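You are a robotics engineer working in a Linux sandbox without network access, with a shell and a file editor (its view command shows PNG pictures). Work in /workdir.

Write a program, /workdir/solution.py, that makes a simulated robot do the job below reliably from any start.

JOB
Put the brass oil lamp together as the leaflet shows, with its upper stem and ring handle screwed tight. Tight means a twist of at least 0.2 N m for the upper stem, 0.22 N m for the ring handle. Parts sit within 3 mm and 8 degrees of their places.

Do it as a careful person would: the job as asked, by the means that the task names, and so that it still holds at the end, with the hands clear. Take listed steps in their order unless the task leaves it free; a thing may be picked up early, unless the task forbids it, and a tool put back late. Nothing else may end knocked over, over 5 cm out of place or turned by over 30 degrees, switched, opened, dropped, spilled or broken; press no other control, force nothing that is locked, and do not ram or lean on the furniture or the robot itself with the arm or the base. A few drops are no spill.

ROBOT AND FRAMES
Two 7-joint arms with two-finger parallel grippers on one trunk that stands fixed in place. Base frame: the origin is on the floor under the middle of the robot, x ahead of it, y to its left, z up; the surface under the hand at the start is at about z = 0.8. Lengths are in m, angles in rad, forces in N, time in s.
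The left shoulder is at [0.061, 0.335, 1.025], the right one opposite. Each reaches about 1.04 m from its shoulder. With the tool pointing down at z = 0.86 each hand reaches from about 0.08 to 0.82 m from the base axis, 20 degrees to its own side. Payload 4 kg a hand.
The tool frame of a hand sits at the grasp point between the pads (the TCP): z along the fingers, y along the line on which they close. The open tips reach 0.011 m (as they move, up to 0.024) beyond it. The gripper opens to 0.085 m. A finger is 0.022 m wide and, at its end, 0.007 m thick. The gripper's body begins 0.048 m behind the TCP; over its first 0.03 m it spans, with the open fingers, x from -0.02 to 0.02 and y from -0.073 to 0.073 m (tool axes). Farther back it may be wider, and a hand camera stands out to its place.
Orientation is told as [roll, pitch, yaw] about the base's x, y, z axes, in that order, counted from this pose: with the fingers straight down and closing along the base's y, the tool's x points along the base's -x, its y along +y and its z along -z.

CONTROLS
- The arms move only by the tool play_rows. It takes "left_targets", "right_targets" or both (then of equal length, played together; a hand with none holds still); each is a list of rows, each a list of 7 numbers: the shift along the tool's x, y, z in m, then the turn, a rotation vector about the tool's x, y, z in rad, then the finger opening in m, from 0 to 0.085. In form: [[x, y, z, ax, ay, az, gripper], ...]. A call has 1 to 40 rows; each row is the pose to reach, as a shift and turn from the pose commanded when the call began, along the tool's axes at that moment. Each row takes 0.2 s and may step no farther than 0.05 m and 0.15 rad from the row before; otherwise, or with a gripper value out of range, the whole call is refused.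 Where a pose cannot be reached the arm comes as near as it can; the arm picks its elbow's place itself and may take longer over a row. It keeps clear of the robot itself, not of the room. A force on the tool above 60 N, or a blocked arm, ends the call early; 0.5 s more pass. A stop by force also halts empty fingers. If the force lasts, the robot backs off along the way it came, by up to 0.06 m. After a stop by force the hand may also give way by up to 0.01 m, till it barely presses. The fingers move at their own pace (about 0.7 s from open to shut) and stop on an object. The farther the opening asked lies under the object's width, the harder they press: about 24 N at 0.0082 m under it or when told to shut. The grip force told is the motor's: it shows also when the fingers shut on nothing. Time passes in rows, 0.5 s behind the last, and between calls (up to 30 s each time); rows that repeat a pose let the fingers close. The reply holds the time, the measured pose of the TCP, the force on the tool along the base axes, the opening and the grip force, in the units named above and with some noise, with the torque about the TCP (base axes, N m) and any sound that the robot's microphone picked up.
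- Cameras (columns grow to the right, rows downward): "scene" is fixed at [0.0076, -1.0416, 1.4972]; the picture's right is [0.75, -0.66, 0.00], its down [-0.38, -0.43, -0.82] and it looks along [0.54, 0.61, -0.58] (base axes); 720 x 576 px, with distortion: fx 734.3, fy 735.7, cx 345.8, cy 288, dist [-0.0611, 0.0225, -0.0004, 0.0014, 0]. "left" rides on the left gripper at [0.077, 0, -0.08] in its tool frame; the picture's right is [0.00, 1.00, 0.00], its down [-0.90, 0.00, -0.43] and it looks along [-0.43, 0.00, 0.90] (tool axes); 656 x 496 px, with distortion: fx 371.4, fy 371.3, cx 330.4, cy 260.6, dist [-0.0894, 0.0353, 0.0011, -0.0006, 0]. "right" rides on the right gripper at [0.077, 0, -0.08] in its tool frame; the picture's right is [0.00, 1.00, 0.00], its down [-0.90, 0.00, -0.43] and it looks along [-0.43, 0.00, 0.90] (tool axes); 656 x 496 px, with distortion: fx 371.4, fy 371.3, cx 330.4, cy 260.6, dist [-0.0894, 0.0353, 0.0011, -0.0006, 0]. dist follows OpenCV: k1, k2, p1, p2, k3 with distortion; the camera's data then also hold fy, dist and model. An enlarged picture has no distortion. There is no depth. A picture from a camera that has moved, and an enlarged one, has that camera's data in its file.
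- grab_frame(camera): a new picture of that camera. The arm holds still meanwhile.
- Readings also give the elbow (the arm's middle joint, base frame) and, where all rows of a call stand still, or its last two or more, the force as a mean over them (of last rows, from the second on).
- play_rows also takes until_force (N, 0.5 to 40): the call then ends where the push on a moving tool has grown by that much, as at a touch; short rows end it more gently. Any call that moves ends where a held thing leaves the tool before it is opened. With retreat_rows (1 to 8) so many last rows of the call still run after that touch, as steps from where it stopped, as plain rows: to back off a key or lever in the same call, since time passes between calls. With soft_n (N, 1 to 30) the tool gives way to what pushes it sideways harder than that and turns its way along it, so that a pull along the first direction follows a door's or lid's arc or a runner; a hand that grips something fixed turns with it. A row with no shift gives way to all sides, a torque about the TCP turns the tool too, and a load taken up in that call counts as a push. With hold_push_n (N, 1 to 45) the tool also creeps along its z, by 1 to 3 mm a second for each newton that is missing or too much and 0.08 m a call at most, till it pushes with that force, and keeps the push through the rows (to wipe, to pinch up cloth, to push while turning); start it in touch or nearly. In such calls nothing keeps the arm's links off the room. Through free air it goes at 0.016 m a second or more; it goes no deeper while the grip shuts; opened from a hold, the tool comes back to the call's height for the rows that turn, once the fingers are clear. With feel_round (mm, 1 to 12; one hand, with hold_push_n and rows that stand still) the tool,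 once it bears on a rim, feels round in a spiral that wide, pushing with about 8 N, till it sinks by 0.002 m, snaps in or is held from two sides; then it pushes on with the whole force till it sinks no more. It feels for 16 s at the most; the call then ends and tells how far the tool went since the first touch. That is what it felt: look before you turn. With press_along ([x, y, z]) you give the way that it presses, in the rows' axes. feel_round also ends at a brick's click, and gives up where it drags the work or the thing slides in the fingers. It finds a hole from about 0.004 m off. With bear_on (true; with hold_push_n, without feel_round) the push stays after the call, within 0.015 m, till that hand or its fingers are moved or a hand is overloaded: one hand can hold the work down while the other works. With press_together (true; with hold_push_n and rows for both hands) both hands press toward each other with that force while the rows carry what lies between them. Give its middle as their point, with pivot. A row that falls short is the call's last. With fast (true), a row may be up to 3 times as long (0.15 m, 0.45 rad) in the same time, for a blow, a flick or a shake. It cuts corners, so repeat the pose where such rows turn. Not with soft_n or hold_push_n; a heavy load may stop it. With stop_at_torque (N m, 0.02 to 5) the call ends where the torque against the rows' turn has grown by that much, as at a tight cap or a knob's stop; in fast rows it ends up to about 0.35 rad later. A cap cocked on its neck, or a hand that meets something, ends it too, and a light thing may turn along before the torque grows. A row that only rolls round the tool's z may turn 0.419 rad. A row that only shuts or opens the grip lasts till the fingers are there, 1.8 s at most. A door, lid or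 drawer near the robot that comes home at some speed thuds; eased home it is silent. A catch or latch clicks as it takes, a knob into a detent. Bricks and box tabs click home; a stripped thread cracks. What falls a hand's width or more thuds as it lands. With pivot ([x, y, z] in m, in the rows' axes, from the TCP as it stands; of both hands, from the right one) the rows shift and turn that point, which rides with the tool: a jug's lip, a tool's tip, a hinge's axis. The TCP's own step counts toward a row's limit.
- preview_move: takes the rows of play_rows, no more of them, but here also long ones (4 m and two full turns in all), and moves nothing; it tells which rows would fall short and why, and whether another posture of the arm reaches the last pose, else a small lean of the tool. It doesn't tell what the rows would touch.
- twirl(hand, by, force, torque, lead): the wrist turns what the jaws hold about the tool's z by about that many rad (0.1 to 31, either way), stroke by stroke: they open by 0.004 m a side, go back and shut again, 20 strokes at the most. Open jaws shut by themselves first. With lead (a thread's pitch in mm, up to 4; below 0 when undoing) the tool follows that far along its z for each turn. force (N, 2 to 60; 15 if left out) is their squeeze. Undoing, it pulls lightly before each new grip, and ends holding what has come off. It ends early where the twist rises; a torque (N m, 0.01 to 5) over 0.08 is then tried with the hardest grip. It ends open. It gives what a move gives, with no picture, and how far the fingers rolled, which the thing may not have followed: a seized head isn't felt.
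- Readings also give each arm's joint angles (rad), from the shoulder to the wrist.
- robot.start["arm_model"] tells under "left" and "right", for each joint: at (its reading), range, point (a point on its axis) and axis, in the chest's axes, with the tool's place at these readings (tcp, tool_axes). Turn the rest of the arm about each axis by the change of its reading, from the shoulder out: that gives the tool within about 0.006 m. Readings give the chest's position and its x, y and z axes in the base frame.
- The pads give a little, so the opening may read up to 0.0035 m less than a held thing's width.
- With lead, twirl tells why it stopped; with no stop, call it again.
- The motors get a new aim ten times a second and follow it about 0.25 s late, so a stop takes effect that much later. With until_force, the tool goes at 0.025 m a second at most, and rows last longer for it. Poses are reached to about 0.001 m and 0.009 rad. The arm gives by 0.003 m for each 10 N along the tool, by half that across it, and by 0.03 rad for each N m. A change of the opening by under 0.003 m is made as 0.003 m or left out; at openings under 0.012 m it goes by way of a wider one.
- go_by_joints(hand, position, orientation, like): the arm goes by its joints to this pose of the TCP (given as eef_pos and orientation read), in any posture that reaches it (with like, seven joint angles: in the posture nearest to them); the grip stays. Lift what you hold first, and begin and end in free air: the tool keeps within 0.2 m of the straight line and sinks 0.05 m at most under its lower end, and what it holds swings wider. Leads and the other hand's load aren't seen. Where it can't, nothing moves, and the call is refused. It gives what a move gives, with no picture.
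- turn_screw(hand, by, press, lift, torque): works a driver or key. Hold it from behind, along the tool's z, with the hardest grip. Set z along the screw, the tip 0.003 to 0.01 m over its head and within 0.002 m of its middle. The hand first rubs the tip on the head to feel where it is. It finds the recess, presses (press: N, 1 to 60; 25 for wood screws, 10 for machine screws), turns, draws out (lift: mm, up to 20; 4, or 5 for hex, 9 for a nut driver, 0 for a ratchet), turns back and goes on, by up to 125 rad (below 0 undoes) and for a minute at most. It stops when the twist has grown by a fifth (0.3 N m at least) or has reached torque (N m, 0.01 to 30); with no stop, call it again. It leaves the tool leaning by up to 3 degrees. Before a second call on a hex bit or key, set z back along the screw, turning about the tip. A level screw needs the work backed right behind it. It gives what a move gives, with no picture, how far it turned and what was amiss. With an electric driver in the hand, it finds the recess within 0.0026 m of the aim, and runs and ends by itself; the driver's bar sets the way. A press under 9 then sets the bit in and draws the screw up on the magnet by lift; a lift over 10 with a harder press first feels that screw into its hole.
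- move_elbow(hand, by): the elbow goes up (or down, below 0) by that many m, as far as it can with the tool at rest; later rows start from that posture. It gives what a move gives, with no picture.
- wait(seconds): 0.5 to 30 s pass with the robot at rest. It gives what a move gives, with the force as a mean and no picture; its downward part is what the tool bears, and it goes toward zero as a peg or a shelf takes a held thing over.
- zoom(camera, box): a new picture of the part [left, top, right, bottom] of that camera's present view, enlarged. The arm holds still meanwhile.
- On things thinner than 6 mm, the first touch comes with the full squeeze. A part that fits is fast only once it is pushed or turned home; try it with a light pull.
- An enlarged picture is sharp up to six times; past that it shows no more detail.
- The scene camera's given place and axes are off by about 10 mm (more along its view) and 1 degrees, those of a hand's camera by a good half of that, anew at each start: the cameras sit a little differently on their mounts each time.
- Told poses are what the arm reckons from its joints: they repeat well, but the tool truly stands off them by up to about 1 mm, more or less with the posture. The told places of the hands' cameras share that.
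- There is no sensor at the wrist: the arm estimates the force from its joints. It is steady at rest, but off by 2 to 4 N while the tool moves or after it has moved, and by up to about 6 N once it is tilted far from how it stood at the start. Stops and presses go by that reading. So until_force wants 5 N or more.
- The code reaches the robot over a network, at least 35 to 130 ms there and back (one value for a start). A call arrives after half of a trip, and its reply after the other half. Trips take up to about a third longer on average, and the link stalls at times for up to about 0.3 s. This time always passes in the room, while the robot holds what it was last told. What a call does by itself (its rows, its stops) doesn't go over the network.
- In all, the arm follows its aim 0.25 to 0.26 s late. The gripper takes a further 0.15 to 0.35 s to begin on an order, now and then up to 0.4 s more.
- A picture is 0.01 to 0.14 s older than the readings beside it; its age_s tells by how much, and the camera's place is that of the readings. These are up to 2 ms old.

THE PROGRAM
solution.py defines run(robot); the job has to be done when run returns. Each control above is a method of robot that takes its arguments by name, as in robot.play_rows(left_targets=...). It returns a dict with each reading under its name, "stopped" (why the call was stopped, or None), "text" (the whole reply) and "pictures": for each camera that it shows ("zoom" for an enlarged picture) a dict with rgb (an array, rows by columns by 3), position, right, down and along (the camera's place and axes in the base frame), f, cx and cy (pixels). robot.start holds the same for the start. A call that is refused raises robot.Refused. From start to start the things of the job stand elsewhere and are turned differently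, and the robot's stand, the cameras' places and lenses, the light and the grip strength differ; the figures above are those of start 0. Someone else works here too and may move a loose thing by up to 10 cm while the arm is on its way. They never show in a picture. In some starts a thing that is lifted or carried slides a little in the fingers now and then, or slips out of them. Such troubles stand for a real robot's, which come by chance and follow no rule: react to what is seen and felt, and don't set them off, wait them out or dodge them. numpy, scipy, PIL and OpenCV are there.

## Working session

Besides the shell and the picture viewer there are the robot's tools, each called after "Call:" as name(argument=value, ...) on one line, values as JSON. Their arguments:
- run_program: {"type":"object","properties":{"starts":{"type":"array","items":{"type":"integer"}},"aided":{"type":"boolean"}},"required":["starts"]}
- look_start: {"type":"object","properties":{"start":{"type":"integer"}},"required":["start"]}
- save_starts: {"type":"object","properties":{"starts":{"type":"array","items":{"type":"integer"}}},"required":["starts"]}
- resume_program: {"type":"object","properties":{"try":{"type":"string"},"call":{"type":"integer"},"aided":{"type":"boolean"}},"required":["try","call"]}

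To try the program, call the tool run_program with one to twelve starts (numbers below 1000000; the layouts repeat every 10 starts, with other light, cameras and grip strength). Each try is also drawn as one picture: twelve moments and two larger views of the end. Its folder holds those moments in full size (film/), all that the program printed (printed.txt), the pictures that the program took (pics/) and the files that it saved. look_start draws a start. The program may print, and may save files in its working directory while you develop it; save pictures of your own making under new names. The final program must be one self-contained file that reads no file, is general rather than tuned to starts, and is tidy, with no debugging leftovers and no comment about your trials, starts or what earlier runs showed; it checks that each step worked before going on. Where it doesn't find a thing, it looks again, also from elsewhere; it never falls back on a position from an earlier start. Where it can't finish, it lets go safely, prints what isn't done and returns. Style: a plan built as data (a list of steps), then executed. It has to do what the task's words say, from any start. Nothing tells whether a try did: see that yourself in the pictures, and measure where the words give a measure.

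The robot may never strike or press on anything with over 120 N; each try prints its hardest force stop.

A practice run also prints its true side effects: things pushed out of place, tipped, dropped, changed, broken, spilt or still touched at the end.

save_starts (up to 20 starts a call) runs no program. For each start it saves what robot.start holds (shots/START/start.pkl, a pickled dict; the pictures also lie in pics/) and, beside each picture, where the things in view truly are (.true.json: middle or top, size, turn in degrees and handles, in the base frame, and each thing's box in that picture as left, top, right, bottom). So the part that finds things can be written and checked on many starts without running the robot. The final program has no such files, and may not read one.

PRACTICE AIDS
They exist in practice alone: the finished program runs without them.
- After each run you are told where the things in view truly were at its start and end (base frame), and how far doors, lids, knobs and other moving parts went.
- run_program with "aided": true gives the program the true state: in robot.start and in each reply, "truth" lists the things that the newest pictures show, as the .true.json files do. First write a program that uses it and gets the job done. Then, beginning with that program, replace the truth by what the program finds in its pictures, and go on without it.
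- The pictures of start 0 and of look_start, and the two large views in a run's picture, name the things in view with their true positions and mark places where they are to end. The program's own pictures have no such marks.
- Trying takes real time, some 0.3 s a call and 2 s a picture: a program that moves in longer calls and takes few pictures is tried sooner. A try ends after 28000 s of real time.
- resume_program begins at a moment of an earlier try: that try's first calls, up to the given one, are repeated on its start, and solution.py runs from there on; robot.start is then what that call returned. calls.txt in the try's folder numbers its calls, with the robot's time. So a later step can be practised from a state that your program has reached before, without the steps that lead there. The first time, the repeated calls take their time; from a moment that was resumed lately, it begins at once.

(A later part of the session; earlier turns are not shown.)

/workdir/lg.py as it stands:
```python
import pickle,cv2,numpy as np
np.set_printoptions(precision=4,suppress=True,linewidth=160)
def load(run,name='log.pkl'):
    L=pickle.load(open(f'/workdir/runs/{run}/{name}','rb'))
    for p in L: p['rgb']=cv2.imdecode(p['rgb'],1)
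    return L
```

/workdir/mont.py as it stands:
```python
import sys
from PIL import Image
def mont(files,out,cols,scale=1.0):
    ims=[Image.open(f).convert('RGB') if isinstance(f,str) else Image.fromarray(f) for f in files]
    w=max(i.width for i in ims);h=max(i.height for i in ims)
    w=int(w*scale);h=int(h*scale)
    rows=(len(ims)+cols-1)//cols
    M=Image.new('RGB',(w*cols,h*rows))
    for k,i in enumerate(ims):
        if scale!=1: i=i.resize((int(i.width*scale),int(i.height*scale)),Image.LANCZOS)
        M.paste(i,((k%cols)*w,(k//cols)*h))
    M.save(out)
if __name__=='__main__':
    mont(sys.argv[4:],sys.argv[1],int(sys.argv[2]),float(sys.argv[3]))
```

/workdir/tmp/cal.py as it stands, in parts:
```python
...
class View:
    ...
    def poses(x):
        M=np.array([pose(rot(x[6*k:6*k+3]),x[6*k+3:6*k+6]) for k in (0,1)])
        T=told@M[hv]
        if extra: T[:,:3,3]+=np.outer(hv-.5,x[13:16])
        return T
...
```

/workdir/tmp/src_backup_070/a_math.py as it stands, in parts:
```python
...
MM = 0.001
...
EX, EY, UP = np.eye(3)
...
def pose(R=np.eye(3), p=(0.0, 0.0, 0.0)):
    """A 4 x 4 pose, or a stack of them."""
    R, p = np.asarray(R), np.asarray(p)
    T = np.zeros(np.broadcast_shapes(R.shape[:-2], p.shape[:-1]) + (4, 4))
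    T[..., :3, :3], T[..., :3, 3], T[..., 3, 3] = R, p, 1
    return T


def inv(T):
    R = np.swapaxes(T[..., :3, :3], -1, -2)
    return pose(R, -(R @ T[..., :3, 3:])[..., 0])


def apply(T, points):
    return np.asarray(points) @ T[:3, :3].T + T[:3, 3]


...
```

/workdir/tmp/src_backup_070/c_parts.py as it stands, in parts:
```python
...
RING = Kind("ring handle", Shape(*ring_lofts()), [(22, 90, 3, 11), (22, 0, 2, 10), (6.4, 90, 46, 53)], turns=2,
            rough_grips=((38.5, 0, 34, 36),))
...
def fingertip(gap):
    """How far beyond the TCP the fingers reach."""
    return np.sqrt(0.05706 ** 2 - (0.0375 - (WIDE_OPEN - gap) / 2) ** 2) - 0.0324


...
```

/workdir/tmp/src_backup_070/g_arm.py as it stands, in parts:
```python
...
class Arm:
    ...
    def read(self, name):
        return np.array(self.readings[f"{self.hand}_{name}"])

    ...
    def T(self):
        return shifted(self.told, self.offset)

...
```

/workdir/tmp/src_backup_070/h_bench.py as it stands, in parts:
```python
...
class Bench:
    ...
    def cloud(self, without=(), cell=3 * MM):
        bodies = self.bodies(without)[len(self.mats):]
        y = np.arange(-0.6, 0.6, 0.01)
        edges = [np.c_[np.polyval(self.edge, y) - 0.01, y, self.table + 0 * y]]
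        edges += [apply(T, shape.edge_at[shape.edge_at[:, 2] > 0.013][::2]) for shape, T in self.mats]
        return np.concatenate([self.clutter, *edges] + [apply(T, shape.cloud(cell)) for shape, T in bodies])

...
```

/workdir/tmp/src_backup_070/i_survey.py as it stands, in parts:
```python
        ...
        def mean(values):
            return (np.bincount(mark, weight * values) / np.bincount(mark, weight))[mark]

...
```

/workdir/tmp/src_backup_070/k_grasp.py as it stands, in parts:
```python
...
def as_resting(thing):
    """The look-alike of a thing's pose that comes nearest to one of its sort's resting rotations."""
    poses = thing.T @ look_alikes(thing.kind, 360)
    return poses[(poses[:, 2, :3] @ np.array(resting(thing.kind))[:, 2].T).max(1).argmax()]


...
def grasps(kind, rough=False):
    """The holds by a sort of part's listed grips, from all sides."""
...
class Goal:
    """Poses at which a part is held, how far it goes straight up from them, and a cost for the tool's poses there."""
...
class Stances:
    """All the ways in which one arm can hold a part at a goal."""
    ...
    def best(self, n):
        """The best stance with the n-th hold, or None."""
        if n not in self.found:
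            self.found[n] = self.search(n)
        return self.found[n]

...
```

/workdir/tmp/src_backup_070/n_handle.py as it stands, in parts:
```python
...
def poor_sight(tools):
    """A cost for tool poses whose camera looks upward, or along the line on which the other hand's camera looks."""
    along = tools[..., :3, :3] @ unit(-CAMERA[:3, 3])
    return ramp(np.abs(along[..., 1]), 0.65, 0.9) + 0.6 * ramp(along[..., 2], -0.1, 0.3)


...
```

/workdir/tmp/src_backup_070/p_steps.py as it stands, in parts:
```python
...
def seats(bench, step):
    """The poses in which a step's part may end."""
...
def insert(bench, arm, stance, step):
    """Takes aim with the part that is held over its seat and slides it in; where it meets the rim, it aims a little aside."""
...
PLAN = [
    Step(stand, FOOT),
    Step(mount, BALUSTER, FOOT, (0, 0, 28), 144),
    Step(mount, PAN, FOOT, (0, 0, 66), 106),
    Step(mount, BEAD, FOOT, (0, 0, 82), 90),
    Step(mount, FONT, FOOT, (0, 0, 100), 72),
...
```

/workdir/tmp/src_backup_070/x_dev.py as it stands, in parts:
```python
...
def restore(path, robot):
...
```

View /workdir/tmp/o.png

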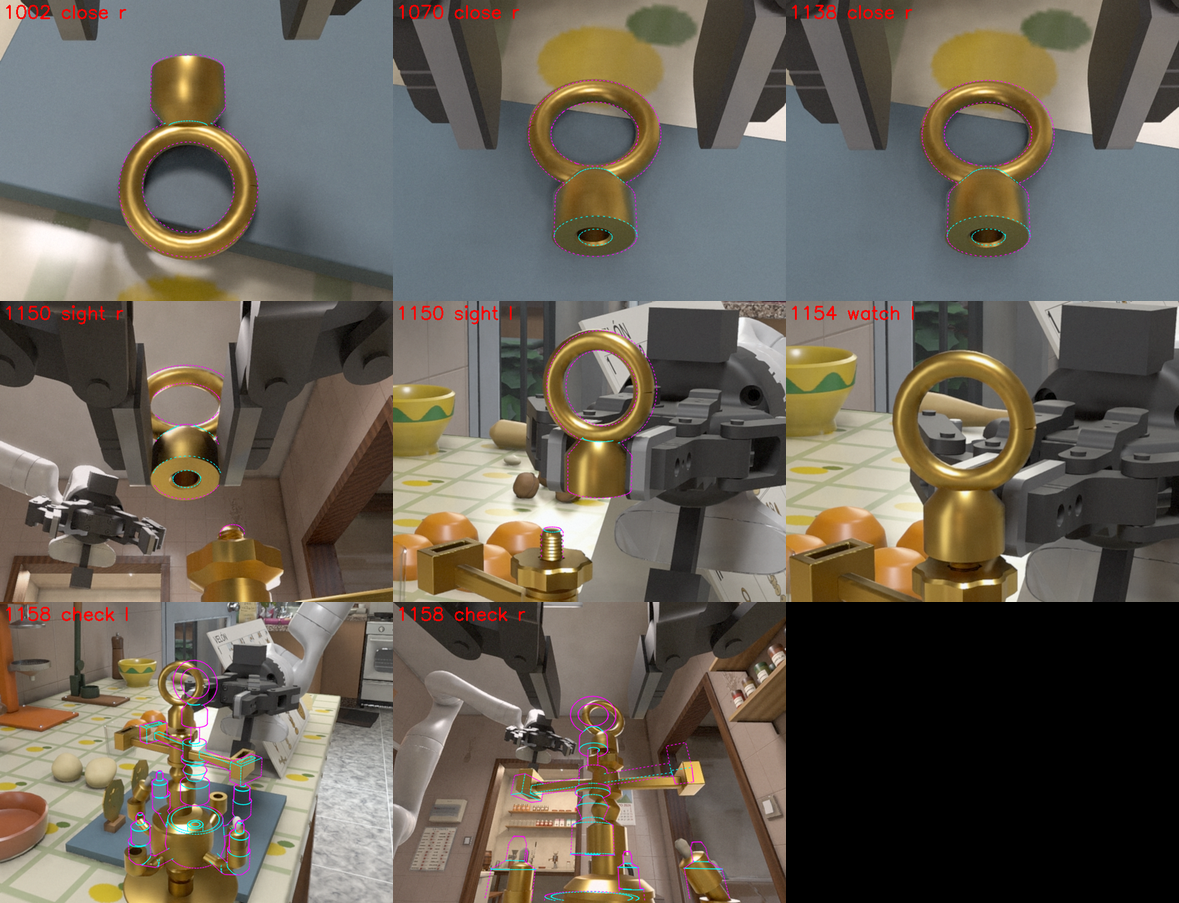

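```bash
cd /workdir && sed -n 135,258p src/k_grasp.py; grep -n "def ring_lofts" -A14 src/c_parts.py; grep -n "def fingertip" -B3 -A62 src/*.py | cut -d- -f3- | cut -c1-170 | head -90
```

```text
        self.bench, self.arm, self.kind, poses = bench, arm, thing.kind, goal.poses
        self.poses, self.rise, self.widths = poses, goal.rise, widths
        self.tools, self.floor = poses @ holds[:, None], ON_GROUND if thing.kind is SHADE else OVER_GROUND
        middles = (poses @ pose(p=thing.kind.shape.middle))[:, :3, 3]
        lowest = np.array([(tools[:, 2, :3] @ self.corners(n).T).min(1) + tools[:, 2, 3] for n, tools in enumerate(self.tools)])
        free = lowest > bench.ground(middles, -0.015) + self.floor
        _, first, group = np.unique(np.c_[holds[:, :3, :3].reshape(-1, 9), widths].round(3) + 0.0, True, True, axis=0)
        reach = np.full((len(first), len(poses)), np.inf)
        np.minimum.at(reach, group.ravel(), np.where(free, 0, np.inf))
        for some in np.array_split(np.argwhere(reach == 0), 1 + reach.size // 2000):
            reach[tuple(some.T)] = self.reaches(self.tools[first[some[:, 0]], some[:, 1]])[1].min(1) if len(some) else 0
        self.rough = np.where(free, reach[group.ravel()] + goal.cost(self.tools), np.inf)
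        self.bound = self.rough.min(1)
        points = np.concatenate([bench.cloud([thing]), Space.of_arm(arm.other, arm.other.rest, Space.MARGIN)])
        away = cKDTree(middles).query(points)[0]
        self.points = np.r_[points[away < 0.08], thin_out(points[(away >= 0.08) & (away < 0.45)], 8 * MM)]
        self.tree = cKDTree(self.points)
        self.found = {}

    def corners(self, n):
        return hand_corners(round(self.widths[n] + 2 * MM, 3))

    def reaches(self, tools):
        """Postures for tool poses with their costs; those that the arm has failed to get to cost more."""
        q, low = self.arm.chain.postures(tools)
        high = self.arm.chain.postures(shifted(tools, UP * self.rise))[1]
        shunned = sum(2 * ramp(effort(q, other), 1.0, 0.3) for other in self.arm.shunned)
        across = 3 * ramp(SIDE[self.arm.hand] * tools[:, 1:2, 3], -0.15, -0.35)
        return q, (low + high) / 2 + 0.08 * effort(q, self.arm.q) + across + shunned

    def best(self, n):
        """The best stance with the n-th hold, or None."""
        if n not in self.found:
            self.found[n] = self.search(n)
        return self.found[n]

    def search(self, n):
        options = np.argsort(self.rough[n])[:min(40, np.isfinite(self.rough[n]).sum())]
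        clear = self.bench.above_ground(self.tools[n, options], self.corners(n))
        options, clear = options[clear > self.floor], clear[clear > self.floor]
        room = hand_room(self.tools[n, options], self.widths[n] + 6 * MM, self.points, 10 * MM)
        costs = np.where(room > BESIDE_THINGS, self.rough[n, options] + ramp(clear, 3.5 * MM, OVER_GROUND) ** 2, np.inf)
        bounds, best = costs + self.cramped(room), None
        for k in np.argsort(bounds)[:4]:
            if bounds[k] < (best.cost if best else np.inf):
                stance = self.checked(n, options[k], costs[k])
                best = stance if stance and (not best or stance.cost < best.cost) else best
        return best

    @staticmethod
    def cramped(room):
        return ramp(room, 10 * MM, BESIDE_THINGS) ** 2

    def follow(self, q, tools):
        """The postures along these tool poses if they are easy and free, else None."""
        chain = self.arm.chain
        path = chain.follow(q, tools)
        if path is None or np.isinf(chain.strain(path)).any():
            return None
        return path if self.tree.query(chain.spine(path), distance_upper_bound=0.08)[0].min() > 0.07 else None

    def checked(self, n, k, base_cost):
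        tool, width = self.tools[n, k], self.widths[n]
        above = shifted(tool, np.outer(np.linspace(0, self.rise, 2 + int(self.rise / 0.015)), UP))
        laden = hand_room(above, width, self.points, 10 * MM).min()
        (q,), (costs,) = self.reaches(tool[None])
        paths = (self.follow(start, above[[0, len(above) // 2, -1]]) for start in q[np.argsort(costs)[:min(3, np.isfinite(costs).sum())]])
        rising = next((path for path in paths if path is not None), None) if laden > BESIDE_THINGS else None
        if rising is None:
            return None
        own, best = apply(self.poses[k], self.kind.shape.cloud(3 * MM)), None
        ways = [(-tool[:3, 2], 0.0), (UP, 0.1)]
        ways += [(tool[:3, 0], 0.5), (-tool[:3, 0], 0.5)] if self.rise == 0 else []
        for spare, (way, extra) in itertools.product((18 * MM, 11 * MM, 6 * MM), ways):
            cost = base_cost + extra + 0.7 * ramp(spare, 18 * MM, 6 * MM) ** 2
            if best and cost + self.cramped(laden) >= best.cost:
                continue
            opening, back = min(width + spare, WIDE_OPEN), shifted(tool, np.outer(np.r_[0, BACK_OFF], way))
            room = min(hand_room(back, opening, self.points, 10 * MM).min(), hand_room(back[1:], opening, own, 3 * MM).min() * 4,
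                       self.bench.above_ground(back, hand_corners(opening)).min() * 10, laden)
            cost += self.cramped(room)
            leaving = self.follow(rising[0], back[-1:]) if room > BESIDE_THINGS and not (best and cost >= best.cost) else None
            if leaving is not None:
                best = Stance(cost, tool, self.poses[k], opening, back[-1], above[-1], leaving[-1], rising[-1])
        return best


@dataclass
class Transfer:
    cost: float
    arm: Arm
    thing: Thing
    hold: np.ndarray
    width: float
    pick: Stance
    place: Stance


def plan_transfer(bench, arm, thing, holds, goals, beat=np.inf):
    """The best way for one arm to take a thing by one of these holds to one of these goals, or None."""
    T = as_resting(thing)
    lever = np.cross(T[2, :3], thing.kind.shape.cloud(3 * MM).mean(0) - (holds.poses @ pose(p=0.012 * UP))[:, :3, 3])
    costs = holds.costs + np.linalg.norm(lever, axis=1) / 0.05 * (abs(T[2, 2]) < 0.8 or len(holds.turns) == 1)
    tried = sum((holds.poses[:, :3, :3] * hold[:3, :3]).sum((1, 2)) > 1 + 2 * np.cos(30 * DEG)
                for kind, hand, hold in bench.tried if kind is thing.kind and hand == arm.hand)
    costs = costs + 0.6 * tried ** 3
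    picks, best = Stances(bench, arm, thing, Goal(T @ holds.turns, 0.035), holds.poses, holds.widths), None
    for goal in goals:
        some = [n for n in np.nonzero(costs + picks.bound < beat)[0] if picks.found.get(n, True)]
        if not some:
            break
        places = Stances(bench, arm, thing, goal, holds.poses[some], holds.widths[some])
        bound = (costs + picks.bound)[some] + places.bound
        for m in np.argsort(bound):
            if bound[m] >= beat:
                break
            n = some[m]
            pick = picks.best(n)
            place = pick and costs[n] + pick.cost + places.bound[m] < beat and places.best(m)
            cost = costs[n] + pick.cost + place.cost + 0.15 * max(effort(pick.q_above, place.q_above) - 1.5, 0) if place else np.inf
            if cost < beat:
                best = Transfer(cost, arm, thing, holds.poses[n], holds.widths[n], pick, place)
                beat = 0.9 * best.cost - 0.1
    return best
47:def ring_lofts():
48-    around = np.arange(16) * np.pi / 8
49-    return [lathe([(4.4, 0), (10.9, 0), (10.9, 11.8), (5.9, 18), (0, 18), (0, 10), (4.4, 10)], 24),
50-            lathe(np.c_[16 + 3.25 * np.cos(around), 3.25 * np.sin(around)], 32, pose(rot(EX * np.pi / 2), UP * 34.9 * MM))]
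51-
52-
53-def shade_lofts():
54-    half = [(7.6, 12.1), (23.8, 28.3), (26.7, 49.9), (19.9, 65.5)]
55-    on_edge = pose(np.array([[0.0, 0, 1], [1, 0, 0], [0, 1, 0]]))
56-    return [prism(half + [(0, 72.5)] + [(-y, z) for y, z in half[::-1]], -0.95, 0.95, on_edge),
57-            prism(oblong(7.5, 6.05, 0, 6.05), -1.95, 1.95, on_edge)]
58-
59-
60-CUP_RADIUS, SLOT_RADIUS = 58 * MM, 58 * MM
61-
WIDE_OPEN = 0.085


src/c_parts.py:120:def fingertip(gap):
    """How far beyond the TCP the fingers reach."""
    return np.sqrt(0.05706 ** 2 - (0.0375 - (WIDE_OPEN - gap) / 2) ** 2) - 0.0324


def gripper_boxes(gap):
    """Lower and upper corners of boxes that hold the half of the hand at positive y."""
    tip, y = fingertip(gap) / MM, gap / 2 / MM
    boxes = [((-6.7, y, tip - 5), (6.7, y + 7.5, tip)),
             ((-11, y, tip - 38), (11, y + 7.5, tip - 3.4)),
             ((-8, y, tip - 38), (8, y + 13.5, tip - 12)),
             ((-14, y + 1, tip - 58), (14, y + 32, tip - 36)),
             ((-20, min(y + 1, 7 + y / 3), -48), (20, y + 22, tip - 42)),
             ((-21, -75, -82), (21, 75, -47)),
             ((-54, -30, -122), (0, 30, -78)),
             ((0, -25, -120), (97, 25, -77)),
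             ((0, -50, -165), (93, 50, -130)),
             ((-46, -46, -330), (46, 46, -82))]
    return np.moveaxis(np.array(boxes, np.float32), 1, 0) * MM


@functools.cache
def finger_shape(gap_mm, boxes=4):
    """The fingers, or with more of the boxes the whole hand."""
    low, high = gripper_boxes(gap_mm * MM)[:, :boxes] / MM
    return Shape(*[prism(oblong((b[0] - a[0]) / 2 + 1.5, (b[1] - a[1]) / 2 + 0.7, 0, side * (a[1] + b[1]) / 2), a[2], b[2] + 1.5)
                   for a, b in zip(low, high) for side in (1, -1)])


def open_pads():
    """The two pads of the open hand, with their rounded ends."""
    around = np.linspace(0, np.pi / 2, 6)
    corner = np.c_[5.55 + 5.25 * np.cos(around), 5.35 + 5.25 * np.sin(around)]
    outline = np.r_[[(10.8, -26.9)], corner, corner[::-1] * (-1, 1), [(-10.8, -26.9)]]
    return Shape(*[prism(outline, y, y + 6.75, pose(rot(EX * np.pi / 2))) for y in (42.8, -49.55)])


def fingers_in(view):
    """The fingers that stand in a hand camera's own picture."""
    return [(finger_shape(round(view.gap / MM)), view.tool)]


def hand_room(tools, gap, points, most=30 * MM):
    """For each tool pose, how far the hand stays from the nearest of these points; below zero if it is inside."""
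    low, high = gripper_boxes(gap)
    room = np.full(len(tools), most)
    points = points.astype(np.float32)
    for first in range(0, len(tools), 40):
        T = tools[first:first + 40].astype(np.float32)
        local = (points - T[:, None, :3, 3]) @ T[:, :3, :3]
        local[..., 1] = np.abs(local[..., 1])
        k, n = np.nonzero(((local > low.min(0) - most) & (local < high.max(0) + most)).all(-1))
        out = np.maximum(low - local[k, n, None], local[k, n, None] - high)
        distance = np.sqrt((np.maximum(out, 0) ** 2).sum(-1)) + np.minimum(out.max(-1), 0)
        np.minimum.at(room, first + k, distance.min(-1, initial=most))
    return room


@functools.lru_cache(64)
def hand_corners(gap):
    """Corners and edge middles of the hand's boxes."""
    low, high = gripper_boxes(gap)
    mix = np.array(list(itertools.product((0, 1), (0, 1), (0, 0.5, 1))))
```

```bash
cd /workdir && cat > tmp/t100.py <<'E'
from dev import *
H=grasps(RING)
tip=fingertip(22*MM)
print("tip",tip/MM)
rows={}
for G,w,c in zip(H.poses,H.widths,H.costs):
    if abs(w-22*MM)>1e-6: continue
    z=G[:3,2]; 
    pitch=np.degrees(np.arccos(-z[2]))
    if not 70<pitch<110: continue
    s=apply(inv(G),np.array([0,0,7*MM]))
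    rows.setdefault((round(abs(G[0,1])),round(pitch)),[]).append("%.1f/%.1f:%.1f"%(-s[0]/MM,(tip-s[2])/MM,c))
for k in sorted(rows): print(k," ".join(dict.fromkeys(rows[k])))
E
python3 -m tmp.t100; grep -h "plan ring handle 2 1 [lr]" runs/0{49,50,51,71}_*/log.txt | awk '{printf "%s hold %.2f %s tilt %s place %s\n", $9, $10-$22-$33, $11, $14, $25}' | sort | head -60
```

```text
tip 24.343665725788284
(0, 75) -0.0/13.0:0.1 -0.0/5.5:0.1 2.5/8.0:0.2 -2.5/8.0:0.2 -0.0/13.0:0.4 0.0/5.5:0.4 -2.5/8.0:0.4 2.5/8.0:0.4 5.0/13.0:0.5 -5.0/13.0:0.5 -5.0/5.5:0.5 5.0/5.5:0.6 2.5/3.5:0.7 -2.5/3.5:0.8 5.0/13.0:0.8 -5.0/13.0:0.8 5.0/5.5:0.8 -5.0/5.5:0.8 -2.5/3.5:1.0 2.5/3.5:1.0 8.0/8.0:1.3 -8.0/8.0:1.3 8.0/3.5:1.5 -0.0/2.0:1.5 -8.0/8.0:1.5 8.0/8.0:1.5 5.0/2.0:1.7 -8.0/3.5:1.7 0.0/2.0:1.8 -5.0/2.0:1.9
(0, 80) -0.0/8.0:0.2 2.5/13.0:0.2 -2.5/13.0:0.2 -2.5/5.5:0.2 2.5/5.5:0.2 0.0/8.0:0.4 2.5/13.0:0.4 2.5/5.5:0.4 -2.5/13.0:0.4 -2.5/5.5:0.4 -5.0/8.0:0.6 5.0/8.0:0.6 -0.0/3.5:0.7 5.0/8.0:0.8 -5.0/8.0:0.8 -0.0/3.5:0.9 5.0/3.5:1.0 -5.0/3.5:1.1 -5.0/3.5:1.2 5.0/3.5:1.3 8.0/13.0:1.3 -8.0/5.5:1.3 -8.0/13.0:1.3 8.0/5.5:1.3 -8.0/13.0:1.6 8.0/5.5:1.6 8.0/13.0:1.6 -8.0/5.5:1.6
(0, 85) -0.0/13.0:0.2 -0.0/5.5:0.2 2.5/8.0:0.2 -2.5/8.0:0.2 0.0/5.5:0.4 0.0/13.0:0.4 -2.5/8.0:0.4 2.5/8.0:0.4 5.0/13.0:0.6 -5.0/13.0:0.6 -5.0/5.5:0.6 5.0/5.5:0.6 2.5/3.5:0.8 -2.5/3.5:0.8 5.0/13.0:0.8 5.0/5.5:0.8 -5.0/13.0:0.8 -5.0/5.5:0.8 -2.5/3.5:1.0 2.5/3.5:1.0 8.0/8.0:1.4 -8.0/8.0:1.4 -8.0/8.0:1.6 8.0/8.0:1.6 8.0/3.5:1.6 -8.0/3.5:1.7 -8.0/3.5:1.8 8.0/3.5:1.9
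(0, 90) -0.0/8.0:0.2 -2.5/13.0:0.2 -2.5/5.5:0.2 2.5/13.0:0.2 2.5/5.5:0.2 -0.0/8.0:0.4 2.5/5.5:0.4 -2.5/13.0:0.4 -2.5/5.5:0.4 2.5/13.0:0.4 -5.0/8.0:0.6 5.0/8.0:0.6 -0.0/3.5:0.8 -5.0/8.0:0.8 5.0/8.0:0.8 -0.0/3.5:0.9 -5.0/3.5:1.1 5.0/3.5:1.1 5.0/3.5:1.3 -5.0/3.5:1.3 8.0/5.5:1.4 8.0/13.0:1.4 -8.0/13.0:1.4 -8.0/5.5:1.4 -8.0/5.5:1.6 -8.0/13.0:1.6 8.0/5.5:1.6 8.0/13.0:1.6
(0, 95) -0.0/5.5:0.2 -0.0/13.0:0.2 -2.5/8.0:0.3 2.5/8.0:0.3 -0.0/13.0:0.4 -0.0/5.5:0.4 2.5/8.0:0.4 -2.5/8.0:0.4 -5.0/13.0:0.6 5.0/5.5:0.6 5.0/13.0:0.6 -5.0/5.5:0.6 5.0/13.0:0.8 -5.0/5.5:0.8 -5.0/13.0:0.8 5.0/5.5:0.8 -2.5/3.5:0.8 2.5/3.5:0.8 2.5/3.5:1.0 -2.5/3.5:1.0 8.0/8.0:1.4 -8.0/8.0:1.4 8.0/8.0:1.6 -8.0/8.0:1.6 -8.0/3.5:1.7 8.0/3.5:1.8 -8.0/3.5:1.9
(0, 100) 0.0/8.0:0.2 -2.5/13.0:0.3 2.5/5.5:0.3 2.5/13.0:0.3 -2.5/5.5:0.3 -0.0/8.0:0.4 2.5/13.0:0.4 -2.5/5.5:0.4 -2.5/13.0:0.4 2.5/5.5:0.4 5.0/8.0:0.7 -5.0/8.0:0.7 -5.0/8.0:0.8 5.0/8.0:0.8 -0.0/3.5:0.8 -0.0/3.5:0.9 -5.0/3.5:1.1 5.0/3.5:1.2 -5.0/3.5:1.3 8.0/5.5:1.4 8.0/13.0:1.4 -8.0/13.0:1.4 -8.0/5.5:1.4 -8.0/5.5:1.6 -8.0/13.0:1.6 8.0/13.0:1.6 8.0/5.5:1.6
(0, 105) -0.0/13.0:0.3 -0.0/5.5:0.3 2.5/8.0:0.3 -2.5/8.0:0.3 -0.0/13.0:0.4 -0.0/5.5:0.4 -2.5/8.0:0.4 2.5/8.0:0.4 5.0/13.0:0.7 -5.0/13.0:0.7 5.0/5.5:0.7 -5.0/5.5:0.7 -5.0/13.0:0.8 5.0/13.0:0.8 -5.0/5.5:0.8 5.0/5.5:0.8 -2.5/3.5:0.9 2.5/3.5:0.9 2.5/3.5:1.0 -2.5/3.5:1.0 8.0/8.0:1.4 -8.0/8.0:1.4 -8.0/8.0:1.5 8.0/8.0:1.5 -8.0/3.5:1.6 0.0/2.0:1.7 8.0/3.5:1.7 -0.0/2.0:1.8 -5.0/2.0:1.8 5.0/2.0:1.9
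(1, 75) -1.0/13.3:0.1 -1.0/5.8:0.1 -3.5/8.3:0.2 1.0/13.3:0.4 1.0/5.8:0.4 3.5/8.3:0.4 -6.0/13.3:0.5 -6.0/5.8:0.5 -3.5/3.8:0.8 6.0/13.3:0.8 6.0/5.8:0.8 3.5/3.8:1.0 -9.0/8.3:1.3 -1.0/2.3:1.5 9.0/8.3:1.5 1.0/2.3:1.8
(1, 80) -1.0/8.2:0.2 -3.5/5.7:0.2 -3.5/13.2:0.2 1.0/8.2:0.4 3.5/13.2:0.4 3.5/5.7:0.4 -6.0/8.2:0.6 -1.0/3.7:0.7 6.0/8.2:0.8 1.0/3.7:0.9 -6.0/3.7:1.1 6.0/3.7:1.3 -9.0/5.7:1.3 -9.0/13.2:1.3 9.0/5.7:1.6 9.0/13.2:1.6
(1, 85) -1.0/5.6:0.2 -1.0/13.1:0.2 -3.5/8.1:0.2 1.0/5.6:0.4 1.0/13.1:0.4 3.5/8.1:0.4 -6.0/13.1:0.6 -6.0/5.6:0.6 -3.5/3.6:0.8 6.0/5.6:0.8 6.0/13.1:0.8 3.5/3.6:1.0 -9.0/8.1:1.4 9.0/8.1:1.6 -9.0/3.6:1.7 9.0/3.6:1.9
(1, 90) -1.0/8.0:0.2 -3.5/5.5:0.2 -3.5/13.0:0.2 1.0/8.0:0.4 3.5/5.5:0.4 3.5/13.0:0.4 -6.0/8.0:0.6 -1.0/3.5:0.8 6.0/8.0:0.8 1.0/3.5:0.9 -6.0/3.5:1.1 6.0/3.5:1.3 -9.0/5.5:1.4 -9.0/13.0:1.4 9.0/13.0:1.6 9.0/5.5:1.6
(1, 95) -1.0/5.4:0.2 -1.0/12.9:0.2 -3.5/7.9:0.3 1.0/5.4:0.4 1.0/12.9:0.4 3.5/7.9:0.4 -6.0/12.9:0.6 -6.0/5.4:0.6 6.0/12.9:0.8 6.0/5.4:0.8 -3.5/3.4:0.8 1.5/3.4:0.8 3.5/3.4:1.0 -1.5/3.4:1.0 -9.0/7.9:1.4 9.0/7.9:1.6 -9.0/3.4:1.7 9.0/3.4:1.8
(1, 100) -1.0/7.8:0.2 -3.5/12.8:0.3 -3.5/5.3:0.3 1.0/7.8:0.4 3.5/12.8:0.4 3.5/5.3:0.4 -6.0/7.8:0.7 6.0/7.8:0.8 -1.0/3.3:0.8 1.0/3.3:0.9 -6.0/3.3:1.1 4.0/3.3:1.2 6.0/3.3:1.2 -9.0/12.8:1.4 -9.0/5.3:1.4 9.0/12.8:1.6 9.0/5.3:1.6
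(1, 105) -1.0/12.7:0.3 -1.0/5.2:0.3 -3.5/7.7:0.3 1.0/12.7:0.4 1.0/5.2:0.4 3.5/7.7:0.4 -6.0/12.7:0.7 -6.0/5.2:0.7 6.0/12.7:0.8 6.0/5.2:0.8 -3.5/3.2:0.9 1.5/3.2:0.9 3.5/3.2:1.0 -1.5/3.2:1.0 -9.0/7.7:1.4 9.0/7.7:1.5 -9.0/3.2:1.6 -1.0/1.7:1.7 9.0/3.2:1.7 1.0/1.7:1.8 -6.0/1.7:1.8 6.0/1.7:1.9
right hold 0.02 w6 tilt 40 place 40
right hold 0.03 w6 tilt 35 place 35
right hold 0.03 w6 tilt 35 place 35
right hold 0.08 w6 tilt 25 place 25
right hold 0.08 w6 tilt 25 place 25
right hold 0.08 w6 tilt 25 place 25
right hold 0.09 w6 tilt 25 place 25
right hold 0.10 w6 tilt 20 place 20
right hold 0.11 w6 tilt 20 place 20
right hold 1.08 w22 tilt 41 place 60
right hold 1.08 w22 tilt 41 place 60
right hold 1.08 w22 tilt 41 place 60
right hold 1.08 w22 tilt 42 place 60
right hold 1.09 w22 tilt 41 place 60
right hold 1.19 w22 tilt 41 place 60
right hold 1.28 w22 tilt 9 place 95
right hold 1.29 w22 tilt 9 place 95
right hold 1.29 w22 tilt 9 place 95
right hold 1.30 w22 tilt 6 place 95
right hold 1.30 w22 tilt 9 place 95
right hold 1.31 w22 tilt 6 place 95
right hold 1.31 w22 tilt 6 place 95
right hold 1.32 w22 tilt 6 place 95
right hold 1.32 w22 tilt 7 place 95
right hold 1.33 w22 tilt 7 place 95
right hold 1.35 w22 tilt 6 place 95
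right hold 1.35 w22 tilt 6 place 95
right hold 1.36 w22 tilt 6 place 95
right hold 1.37 w22 tilt 41 place 60
right hold 1.68 w22 tilt 6 place 95
right hold 1.87 w22 tilt 7 place 95
right hold 1.89 w22 tilt 9 place 95
right hold 1.95 w22 tilt 7 place 95
right hold 2.10 w22 tilt 66 place 35
right hold 2.13 w22 tilt 12 place 90
right hold 2.15 w22 tilt 66 place 35
right hold 2.17 w22 tilt 66 place 35
right hold 2.38 w22 tilt 14 place 115
right hold 2.42 w22 tilt 12 place 115
right hold 2.43 w22 tilt 14 place 115
right hold 2.48 w22 tilt 14 place 115
```

```bash
cd /workdir && cat > tmp/t101.py <<'E'
from dev import *
import glob,re
for f in sorted(glob.glob("/workdir/runs/0[457][019]_start*/state_*_s14.pkl")):
    run=f.split("/")[-2]
    bench,arms=restore(f,None)
    log=open(os.path.dirname(f)+"/log.txt").read()
    m=re.findall(r"plan ring handle 2 1 (\w+) [\d.]+ w(\d+) \| tilt (\d+).*\n(?:.*\n)*?.*gripped ([\d.]+) [\d.]+ ([\d.]+)",log)
    s=re.findall(r"sight ring handle \[.*?\] (\[.*?\])",log)
    if not m or m[-1][1]!="22": continue
    a=arms[m[-1][0]]
    p=apply(a.hold,np.array([0,0,7*MM]))
    print(run,m[-1][2],"gap",m[-1][3],m[-1][4],"across %.1f depth %.1f"%(p[0]/MM,(fingertip(22*MM)-p[2])/MM),s[0] if s else "",(a.offset/MM).round(1),"table %.1f"%(bench.table/MM))
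E
python3 -m tmp.t101; python3 - <<'E'
import sys; sys.path.insert(0,'/workdir')
from dev import *
for n in ("0994_s13","1074_trouble","1194_trouble"):
    bench,arms=restore("/workdir/runs/071_start103/state_%s.pkl"%n,None)
    r=[t for t in bench.things if t.kind is RING]
    a=arms["right"]
    print(n,[(apply(t.T,np.array([0,0,7*MM]))/MM, t.T[2,:3]) for t in r],a.offset/MM,bench.table/MM,[ (T[:3,3]/MM) for _,T in bench.mats])
    p=apply(a.hold,np.array([0,0,7*MM])); print("hold across %.1f depth %.1f"%(p[0]/MM,(fingertip(22*MM)-p[2])/MM))
E
```

```text
049_start70 14 gap 21.70 25.9 across -6.9 depth 1.1 [0.49 0.08 1.83] [0.3 0.2 0. ] table 800.1
049_start72 66 gap 22.80 33.1 across -7.1 depth 3.2 [-1.63  0.17 -0.79] [-0.3  0.2 -0.4] table 800.5
049_start74 66 gap 22.80 24.6 across -6.3 depth 3.3 [-0.76 -0.12 -0.88] [ 0.4 -0.4 -0.1] table 799.9
049_start76 14 gap 21.90 28.1 across -7.1 depth 0.8 [-0.01  0.21  1.88] [ 0.2 -0.2 -0.4] table 800.2
049_start78 66 gap 22.80 36.1 across -7.2 depth 2.6 [-1.77  0.35 -0.22] [-0.1  0.1  0. ] table 800.4
049_start79 14 gap 22.90 34.9 across -7.0 depth 1.5 [0.37 0.13 1.23] [-0.   0.5 -0.2] table 800.6
050_start80 6 gap 22.70 31.6 across -0.3 depth 3.1 [ 1.18 -0.3   0.29] [-0.2  0.4 -0.5] table 800.7
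050_start82 6 gap 22.80 21.4 across -0.4 depth 2.3 [ 1.38 -0.4   1.14] [-0.4 -0.4 -0.3] table 800.3
050_start83 9 gap 22.70 27.5 across -1.0 depth 1.5 [ 0.72 -0.7   1.88] [-0.   0.2 -0.4] table 800.5
050_start84 42 gap 22.80 23.2 across 1.9 depth 3.8 [ 1.92 -0.42  0.15] [ 0.1 -0.8 -0.7] table 800.8
050_start86 41 gap 22.70 22.7 across -2.2 depth 5.1 [-1.38 -0.23 -1.11] [-0.  -0.  -0.2] table 800.3
050_start88 41 gap 22.80 34.0 across 2.0 depth 3.5 [ 1.21 -0.14  0.46] [-0.5 -0.  -0.3] table 800.4
050_start89 6 gap 22.70 35.4 across -0.1 depth 2.9 [ 1.44 -0.48  0.52] [-0.1  0.4  0.1] table 800.4
051_start92 6 gap 22.80 36.2 across -1.4 depth 2.6 [ 0.18 -0.57  0.79] [-0.1 -0.1  0.1] table 799.9
051_start93 9 gap 22.10 25.8 across 0.8 depth 1.8 [-0.49 -0.14  0.68] [ 0.2  0.2 -0.3] table 800.3
051_start94 41 gap 22.70 36.7 across 3.2 depth 3.3 [ 2.77 -0.33  0.59] [-0.3  0.1 -0.7] table 800.5
051_start97 6 gap 22.70 25.0 across 0.0 depth 3.9 [ 2.65 -0.05 -0.16] [-0.6 -0.2 -0.1] table 800.3
051_start98 41 gap 22.80 24.0 across 1.3 depth 2.7 [ 0.48 -0.07  1.34] [ 0.4 -0.3  0. ] table 800.1
051_start99 6 gap 21.90 24.0 across -1.0 depth -0.1 [-0.85  0.75  3.54] [-0.  -0.  -0.2] table 800.2
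071_start100 6 gap 22.70 28.2 across -0.5 depth 3.8 [ 0.81 -0.1  -0.43] [ 0.1 -0.7 -0.3] table 800.1
071_start101 7 gap 22.80 39.8 across -1.0 depth 2.3 [ 0.65 -0.78  1.11] [-0.1  0.6 -0.3] table 800.3
071_start102 6 gap 22.80 34.0 across -0.1 depth 2.2 [ 1.74 -0.53  1.46] [-0.   0.3 -0.6] table 800.6
071_start104 41 gap 22.80 23.7 across 2.5 depth 4.8 [ 2.53 -0.77 -0.78] [ 0.  -0.2 -0.2] table 800.2
071_start107 7 gap 22.00 24.6 across -0.7 depth 0.6 [0.35 0.21 2.78] [ 0.2 -0.2 -0.1] table 800.1
071_start108 41 gap 22.90 28.6 across 1.1 depth 3.3 [ 0.3  -0.53  0.66] [0.4 0.1 0.1] table 799.9
0994_s13 [(array([ 553.0988, -324.1443,  827.423 ]), array([ 0.0533,  0.9724, -0.2272]))] [ 0.2816  0.0243 -0.2968] 800.4706729645833 [array([ 613.9999, -235.    ,  800.4707]), array([615.    , 220.    , 800.4707])]
hold across 0.4 depth 6.2
1074_trouble [(array([ 556.2988, -324.3532,  848.0339]), array([ 0.0435,  0.972 , -0.2311]))] [ 0.2816  0.0243 -0.2968] 800.4706729645833 [array([ 613.9999, -235.    ,  800.4707]), array([615.    , 220.    , 800.4707])]
hold across 1.5 depth 3.4
1194_trouble [(array([ 524.0474,  -38.4241, 1039.3945]), array([0.0001, 0.    , 1.    ]))] [ 0.2816  0.0243 -0.2968] 800.4706729645833 [array([ 613.9999, -235.    ,  800.4707]), array([615.    , 220.    , 800.4707])]
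hold across 1.1 depth 1.5
```

```bash
cd /workdir && cat > tmp/t102.py <<'E'
from dev import *
import glob
run=sys.argv[1]
bench,arms=restore(glob.glob("/workdir/runs/%s/state_*_s13.pkl"%run)[0],None)
thing=[t for t in bench.things if t.kind is RING][0]; arm=arms["right"]
step=PLAN[14]; poses=seats(bench,step)
goal=Goal(poses,(step.depth+14)*MM,lambda tools: poor_sight(tools))
H=grasps(RING); T=as_resting(thing)
S=np.array([apply(inv(G),np.array([0,0,7*MM])) for G in H.poses]); depth=(fingertip(22*MM)-S[:,2])/MM
H2=H[H.widths>20*MM]; S=S[H.widths>20*MM]; depth=depth[H.widths>20*MM]
picks=Stances(bench,arm,thing,Goal(T@H2.turns,0.035),H2.poses,H2.widths)
places=Stances(bench,arm,thing,goal,H2.poses,H2.widths)
lever=np.linalg.norm(np.cross(T[2,:3],thing.kind.shape.cloud(3*MM).mean(0)-(H2.poses@pose(p=0.012*UP))[:,:3,3]),axis=1)/0.05
out=[]
for n in np.argsort(H2.costs+picks.bound+places.bound)[:150]:
    if not np.isfinite(picks.bound[n]+places.bound[n]): break
    a,b=picks.best(n),places.best(n)
    pitch=np.degrees(np.arccos(-H2.poses[n][2,2]))
    out.append(((H2.costs[n]+lever[n]+a.cost+b.cost) if a and b else 99,"pitch %.0f cl%d across %.1f depth %.1f hold %.2f lever %.2f pick %s place %s"%(pitch,round(abs(H2.poses[n][0,1])),-S[n,0]/MM,depth[n],H2.costs[n],lever[n],a and round(a.cost,2),b and round(b.cost,2))))
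for c,s in sorted(out,key=lambda x:x[0])[:int(sys.argv[2])]: print("%.2f"%c,s)
E
python3 -m tmp.t102 071_start103 40; sed -n 1,94p src/h_bench.py
```

```text
3.50 pitch 95 cl1 across 1.5 depth 3.4 hold 0.83 lever 0.37 pick 0.76 place 1.54
99.00 pitch 75 cl1 across -1.0 depth 13.3 hold 0.14 lever 0.36 pick None place None
99.00 pitch 70 cl1 across -0.9 depth 8.3 hold 0.11 lever 0.35 pick None place None
99.00 pitch 75 cl1 across -1.0 depth 5.8 hold 0.14 lever 0.36 pick None place None
99.00 pitch 65 cl1 across -0.9 depth 13.4 hold 0.09 lever 0.36 pick None place None
99.00 pitch 80 cl1 across -1.0 depth 8.2 hold 0.16 lever 0.37 pick None place None
99.00 pitch 60 cl1 across -0.9 depth 8.5 hold 0.07 lever 0.34 pick None place None
99.00 pitch 70 cl1 across -3.4 depth 13.3 hold 0.14 lever 0.41 pick None place None
99.00 pitch 75 cl1 across -3.5 depth 8.3 hold 0.17 lever 0.41 pick None place None
99.00 pitch 65 cl1 across -3.4 depth 8.4 hold 0.12 lever 0.39 pick None place None
99.00 pitch 60 cl1 across -3.4 depth 13.5 hold 0.09 lever 0.41 pick None place None
99.00 pitch 55 cl1 across -3.3 depth 8.6 hold 0.07 lever 0.38 pick None place None
99.00 pitch 80 cl1 across -3.5 depth 5.7 hold 0.20 lever 0.42 pick None place None
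99.00 pitch 80 cl1 across -3.5 depth 13.2 hold 0.20 lever 0.41 pick None place None
99.00 pitch 70 cl1 across -3.4 depth 5.8 hold 0.18 lever 0.39 pick None place None
99.00 pitch 50 cl1 across -3.3 depth 13.6 hold 0.05 lever 0.41 pick None place None
99.00 pitch 85 cl1 across -1.0 depth 5.6 hold 0.18 lever 0.38 pick None place None
99.00 pitch 85 cl1 across -1.0 depth 13.1 hold 0.18 lever 0.36 pick None place None
99.00 pitch 65 cl1 across -0.9 depth 5.9 hold 0.17 lever 0.33 pick None place None
99.00 pitch 85 cl1 across -3.5 depth 8.1 hold 0.22 lever 0.42 pick None place None
99.00 pitch 60 cl1 across -3.4 depth 6.0 hold 0.21 lever 0.37 pick None place None
99.00 pitch 50 cl1 across -3.3 depth 6.1 hold 0.26 lever 0.34 pick None place None
99.00 pitch 50 cl1 across -5.8 depth 8.6 hold 0.30 lever 0.41 pick None place None
99.00 pitch 55 cl1 across -5.8 depth 13.6 hold 0.36 lever 0.46 pick None place None
99.00 pitch 90 cl1 across -1.0 depth 8.0 hold 0.20 lever 0.38 pick None place None
99.00 pitch 60 cl1 across -5.9 depth 8.5 hold 0.41 lever 0.43 pick None place None
99.00 pitch 65 cl1 across -5.9 depth 13.4 hold 0.46 lever 0.46 pick None place None
99.00 pitch 70 cl1 across -5.9 depth 8.3 hold 0.50 lever 0.45 pick None place None
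99.00 pitch 90 cl1 across -3.5 depth 5.5 hold 0.25 lever 0.44 pick None place None
99.00 pitch 90 cl1 across -3.5 depth 13.0 hold 0.25 lever 0.41 pick None place None
99.00 pitch 75 cl1 across -6.0 depth 13.3 hold 0.54 lever 0.46 pick None place None
99.00 pitch 75 cl1 across -6.0 depth 5.8 hold 0.54 lever 0.46 pick None place None
99.00 pitch 80 cl1 across -6.0 depth 8.2 hold 0.57 lever 0.47 pick None place None
99.00 pitch 65 cl1 across -5.9 depth 5.9 hold 0.53 lever 0.43 pick None place None
99.00 pitch 55 cl1 across -5.8 depth 6.1 hold 0.52 lever 0.40 pick None place None
99.00 pitch 85 cl1 across -6.0 depth 13.1 hold 0.60 lever 0.46 pick None place None
99.00 pitch 85 cl1 across -6.0 depth 5.6 hold 0.60 lever 0.48 pick None place None
99.00 pitch 80 cl1 across -1.0 depth 3.7 hold 0.71 lever 0.37 pick None place None
99.00 pitch 70 cl1 across -0.9 depth 3.8 hold 0.71 lever 0.34 pick None place None
99.00 pitch 95 cl1 across -1.0 depth 12.9 hold 0.22 lever 0.36 pick None place None


# ---------------------------------------------------------------- what stands on the table, and ways round it

MAT_THICKNESS = 14 * MM
SHADE_BLOCK = Shape(prism(oblong(8, 13.5), 0, 13))
FIELD_ORIGIN, FIELD_SIZE = np.array([0.36, -0.64]), np.array([0.70, 1.28])


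class Bench:
    """The table with its mats, the lamp's parts and everything else that is in the way."""

    def __init__(self):
        self.table, self.edge = 0.8, (0.0, 0.0)
        self.mats, self.blocks, self.things, self.unseated = [], [], [], []
        self.clutter, self.spot, self.done, self.tried = np.empty((0, 3)), None, {}, []

    def part(self, kind):
        return next(thing for thing in self.things if thing.kind is kind)

    @property
    def loose(self):
        return [thing for thing in self.things if thing not in self.done.values()]

    @property
    def missing(self):
        """The sorts of part whose place is not known, once for each piece."""
        return [kind for kind in KINDS for _ in range(kind.count - sum(thing.kind is kind for thing in self.things))]

    def add(self, thing):
        """Notes a part, and the block that holds it if it is a standing shade."""
        self.things.append(thing)
        T = pose(spin(heading(thing.T))[:3, :3], (*thing.T[:2, 3], self.table + MAT_THICKNESS))
        known = any(np.linalg.norm((block - T)[:2, 3]) < 0.01 for _, block in self.blocks)
        if thing.kind is SHADE and thing.T[2, 2] > 0.95 and not known:
            self.blocks.append((SHADE_BLOCK, T))

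    def move(self, part, T):
        """Notes where a part stands; those that it bears go with it."""
        for thing in self.things:
            if thing.host is part:
                self.move(thing, T @ inv(part.T) @ thing.T)
        part.T = T

    def slide_lamp(self, by):
        foot = self.part(FOOT)
        self.move(foot, shifted(foot.T, by * (1, 1, 0)))

    def with_clutter(self, clutter):
        bench = copy.copy(self)
        bench.clutter = clutter
        return bench

    def trimmed(self, point, trim):
        """This bench with the clutter, whose outline errs on the large side, set back from a point by trim."""
        return self.with_clutter(self.clutter + trim * unit((self.clutter - point) * (1, 1, 0)))

    def drop_lost(self):
        """Strikes off the parts that have gone astray and the steps done with them; tells whether there were any.

        Those from the lamp may still hang near their seats, so these places are kept in mind till they are found.
        """
        lost = [thing for thing in self.things if thing.lost]
        self.things = [thing for thing in self.things if not thing.lost]
        self.done = {step: thing for step, thing in self.done.items() if thing not in lost}
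        self.unseated = [thing for thing in (*self.unseated, *lost) if thing.host and thing.kind in self.missing]
        return bool(lost)

    def ground(self, points, border=3 * MM):
        """The height of the table or mat under these points."""
        unseen = (np.abs(points[..., 1]) > FIELD_SIZE[1] / 2) | (points[..., 0] > FIELD_ORIGIN[0] + FIELD_SIZE[0] - 0.05)
        height = self.table + np.where(points[..., 0] > np.polyval(self.edge, points[..., 1]) - 0.02, 0.33 * unseen, -0.15)
        for shape, T in self.mats:
            over = (np.abs(apply(inv(T), points)[..., :2]) < shape.high[:2] + border).all(-1)
            height[over] = self.table + MAT_THICKNESS
        return height

    def bodies(self, without=()):
        return self.mats + self.blocks + [thing.body for thing in self.things if thing not in without]

    def cloud(self, without=(), cell=3 * MM):
        bodies = self.bodies(without)[len(self.mats):]
        y = np.arange(-0.6, 0.6, 0.01)
        edges = [np.c_[np.polyval(self.edge, y) - 0.01, y, self.table + 0 * y]]
        edges += [apply(T, shape.edge_at[shape.edge_at[:, 2] > 0.013][::2]) for shape, T in self.mats]
        return np.concatenate([self.clutter, *edges] + [apply(T, shape.cloud(cell)) for shape, T in bodies])

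    def above_ground(self, tools, points):
        """For each tool pose, how high the lowest of these points of the tool stands."""
        at = points @ np.swapaxes(tools[:, :3, :3], 1, 2) + tools[:, None, :3, 3]
        return (at[..., 2] - self.ground(at)).min(1)


class Space:
```

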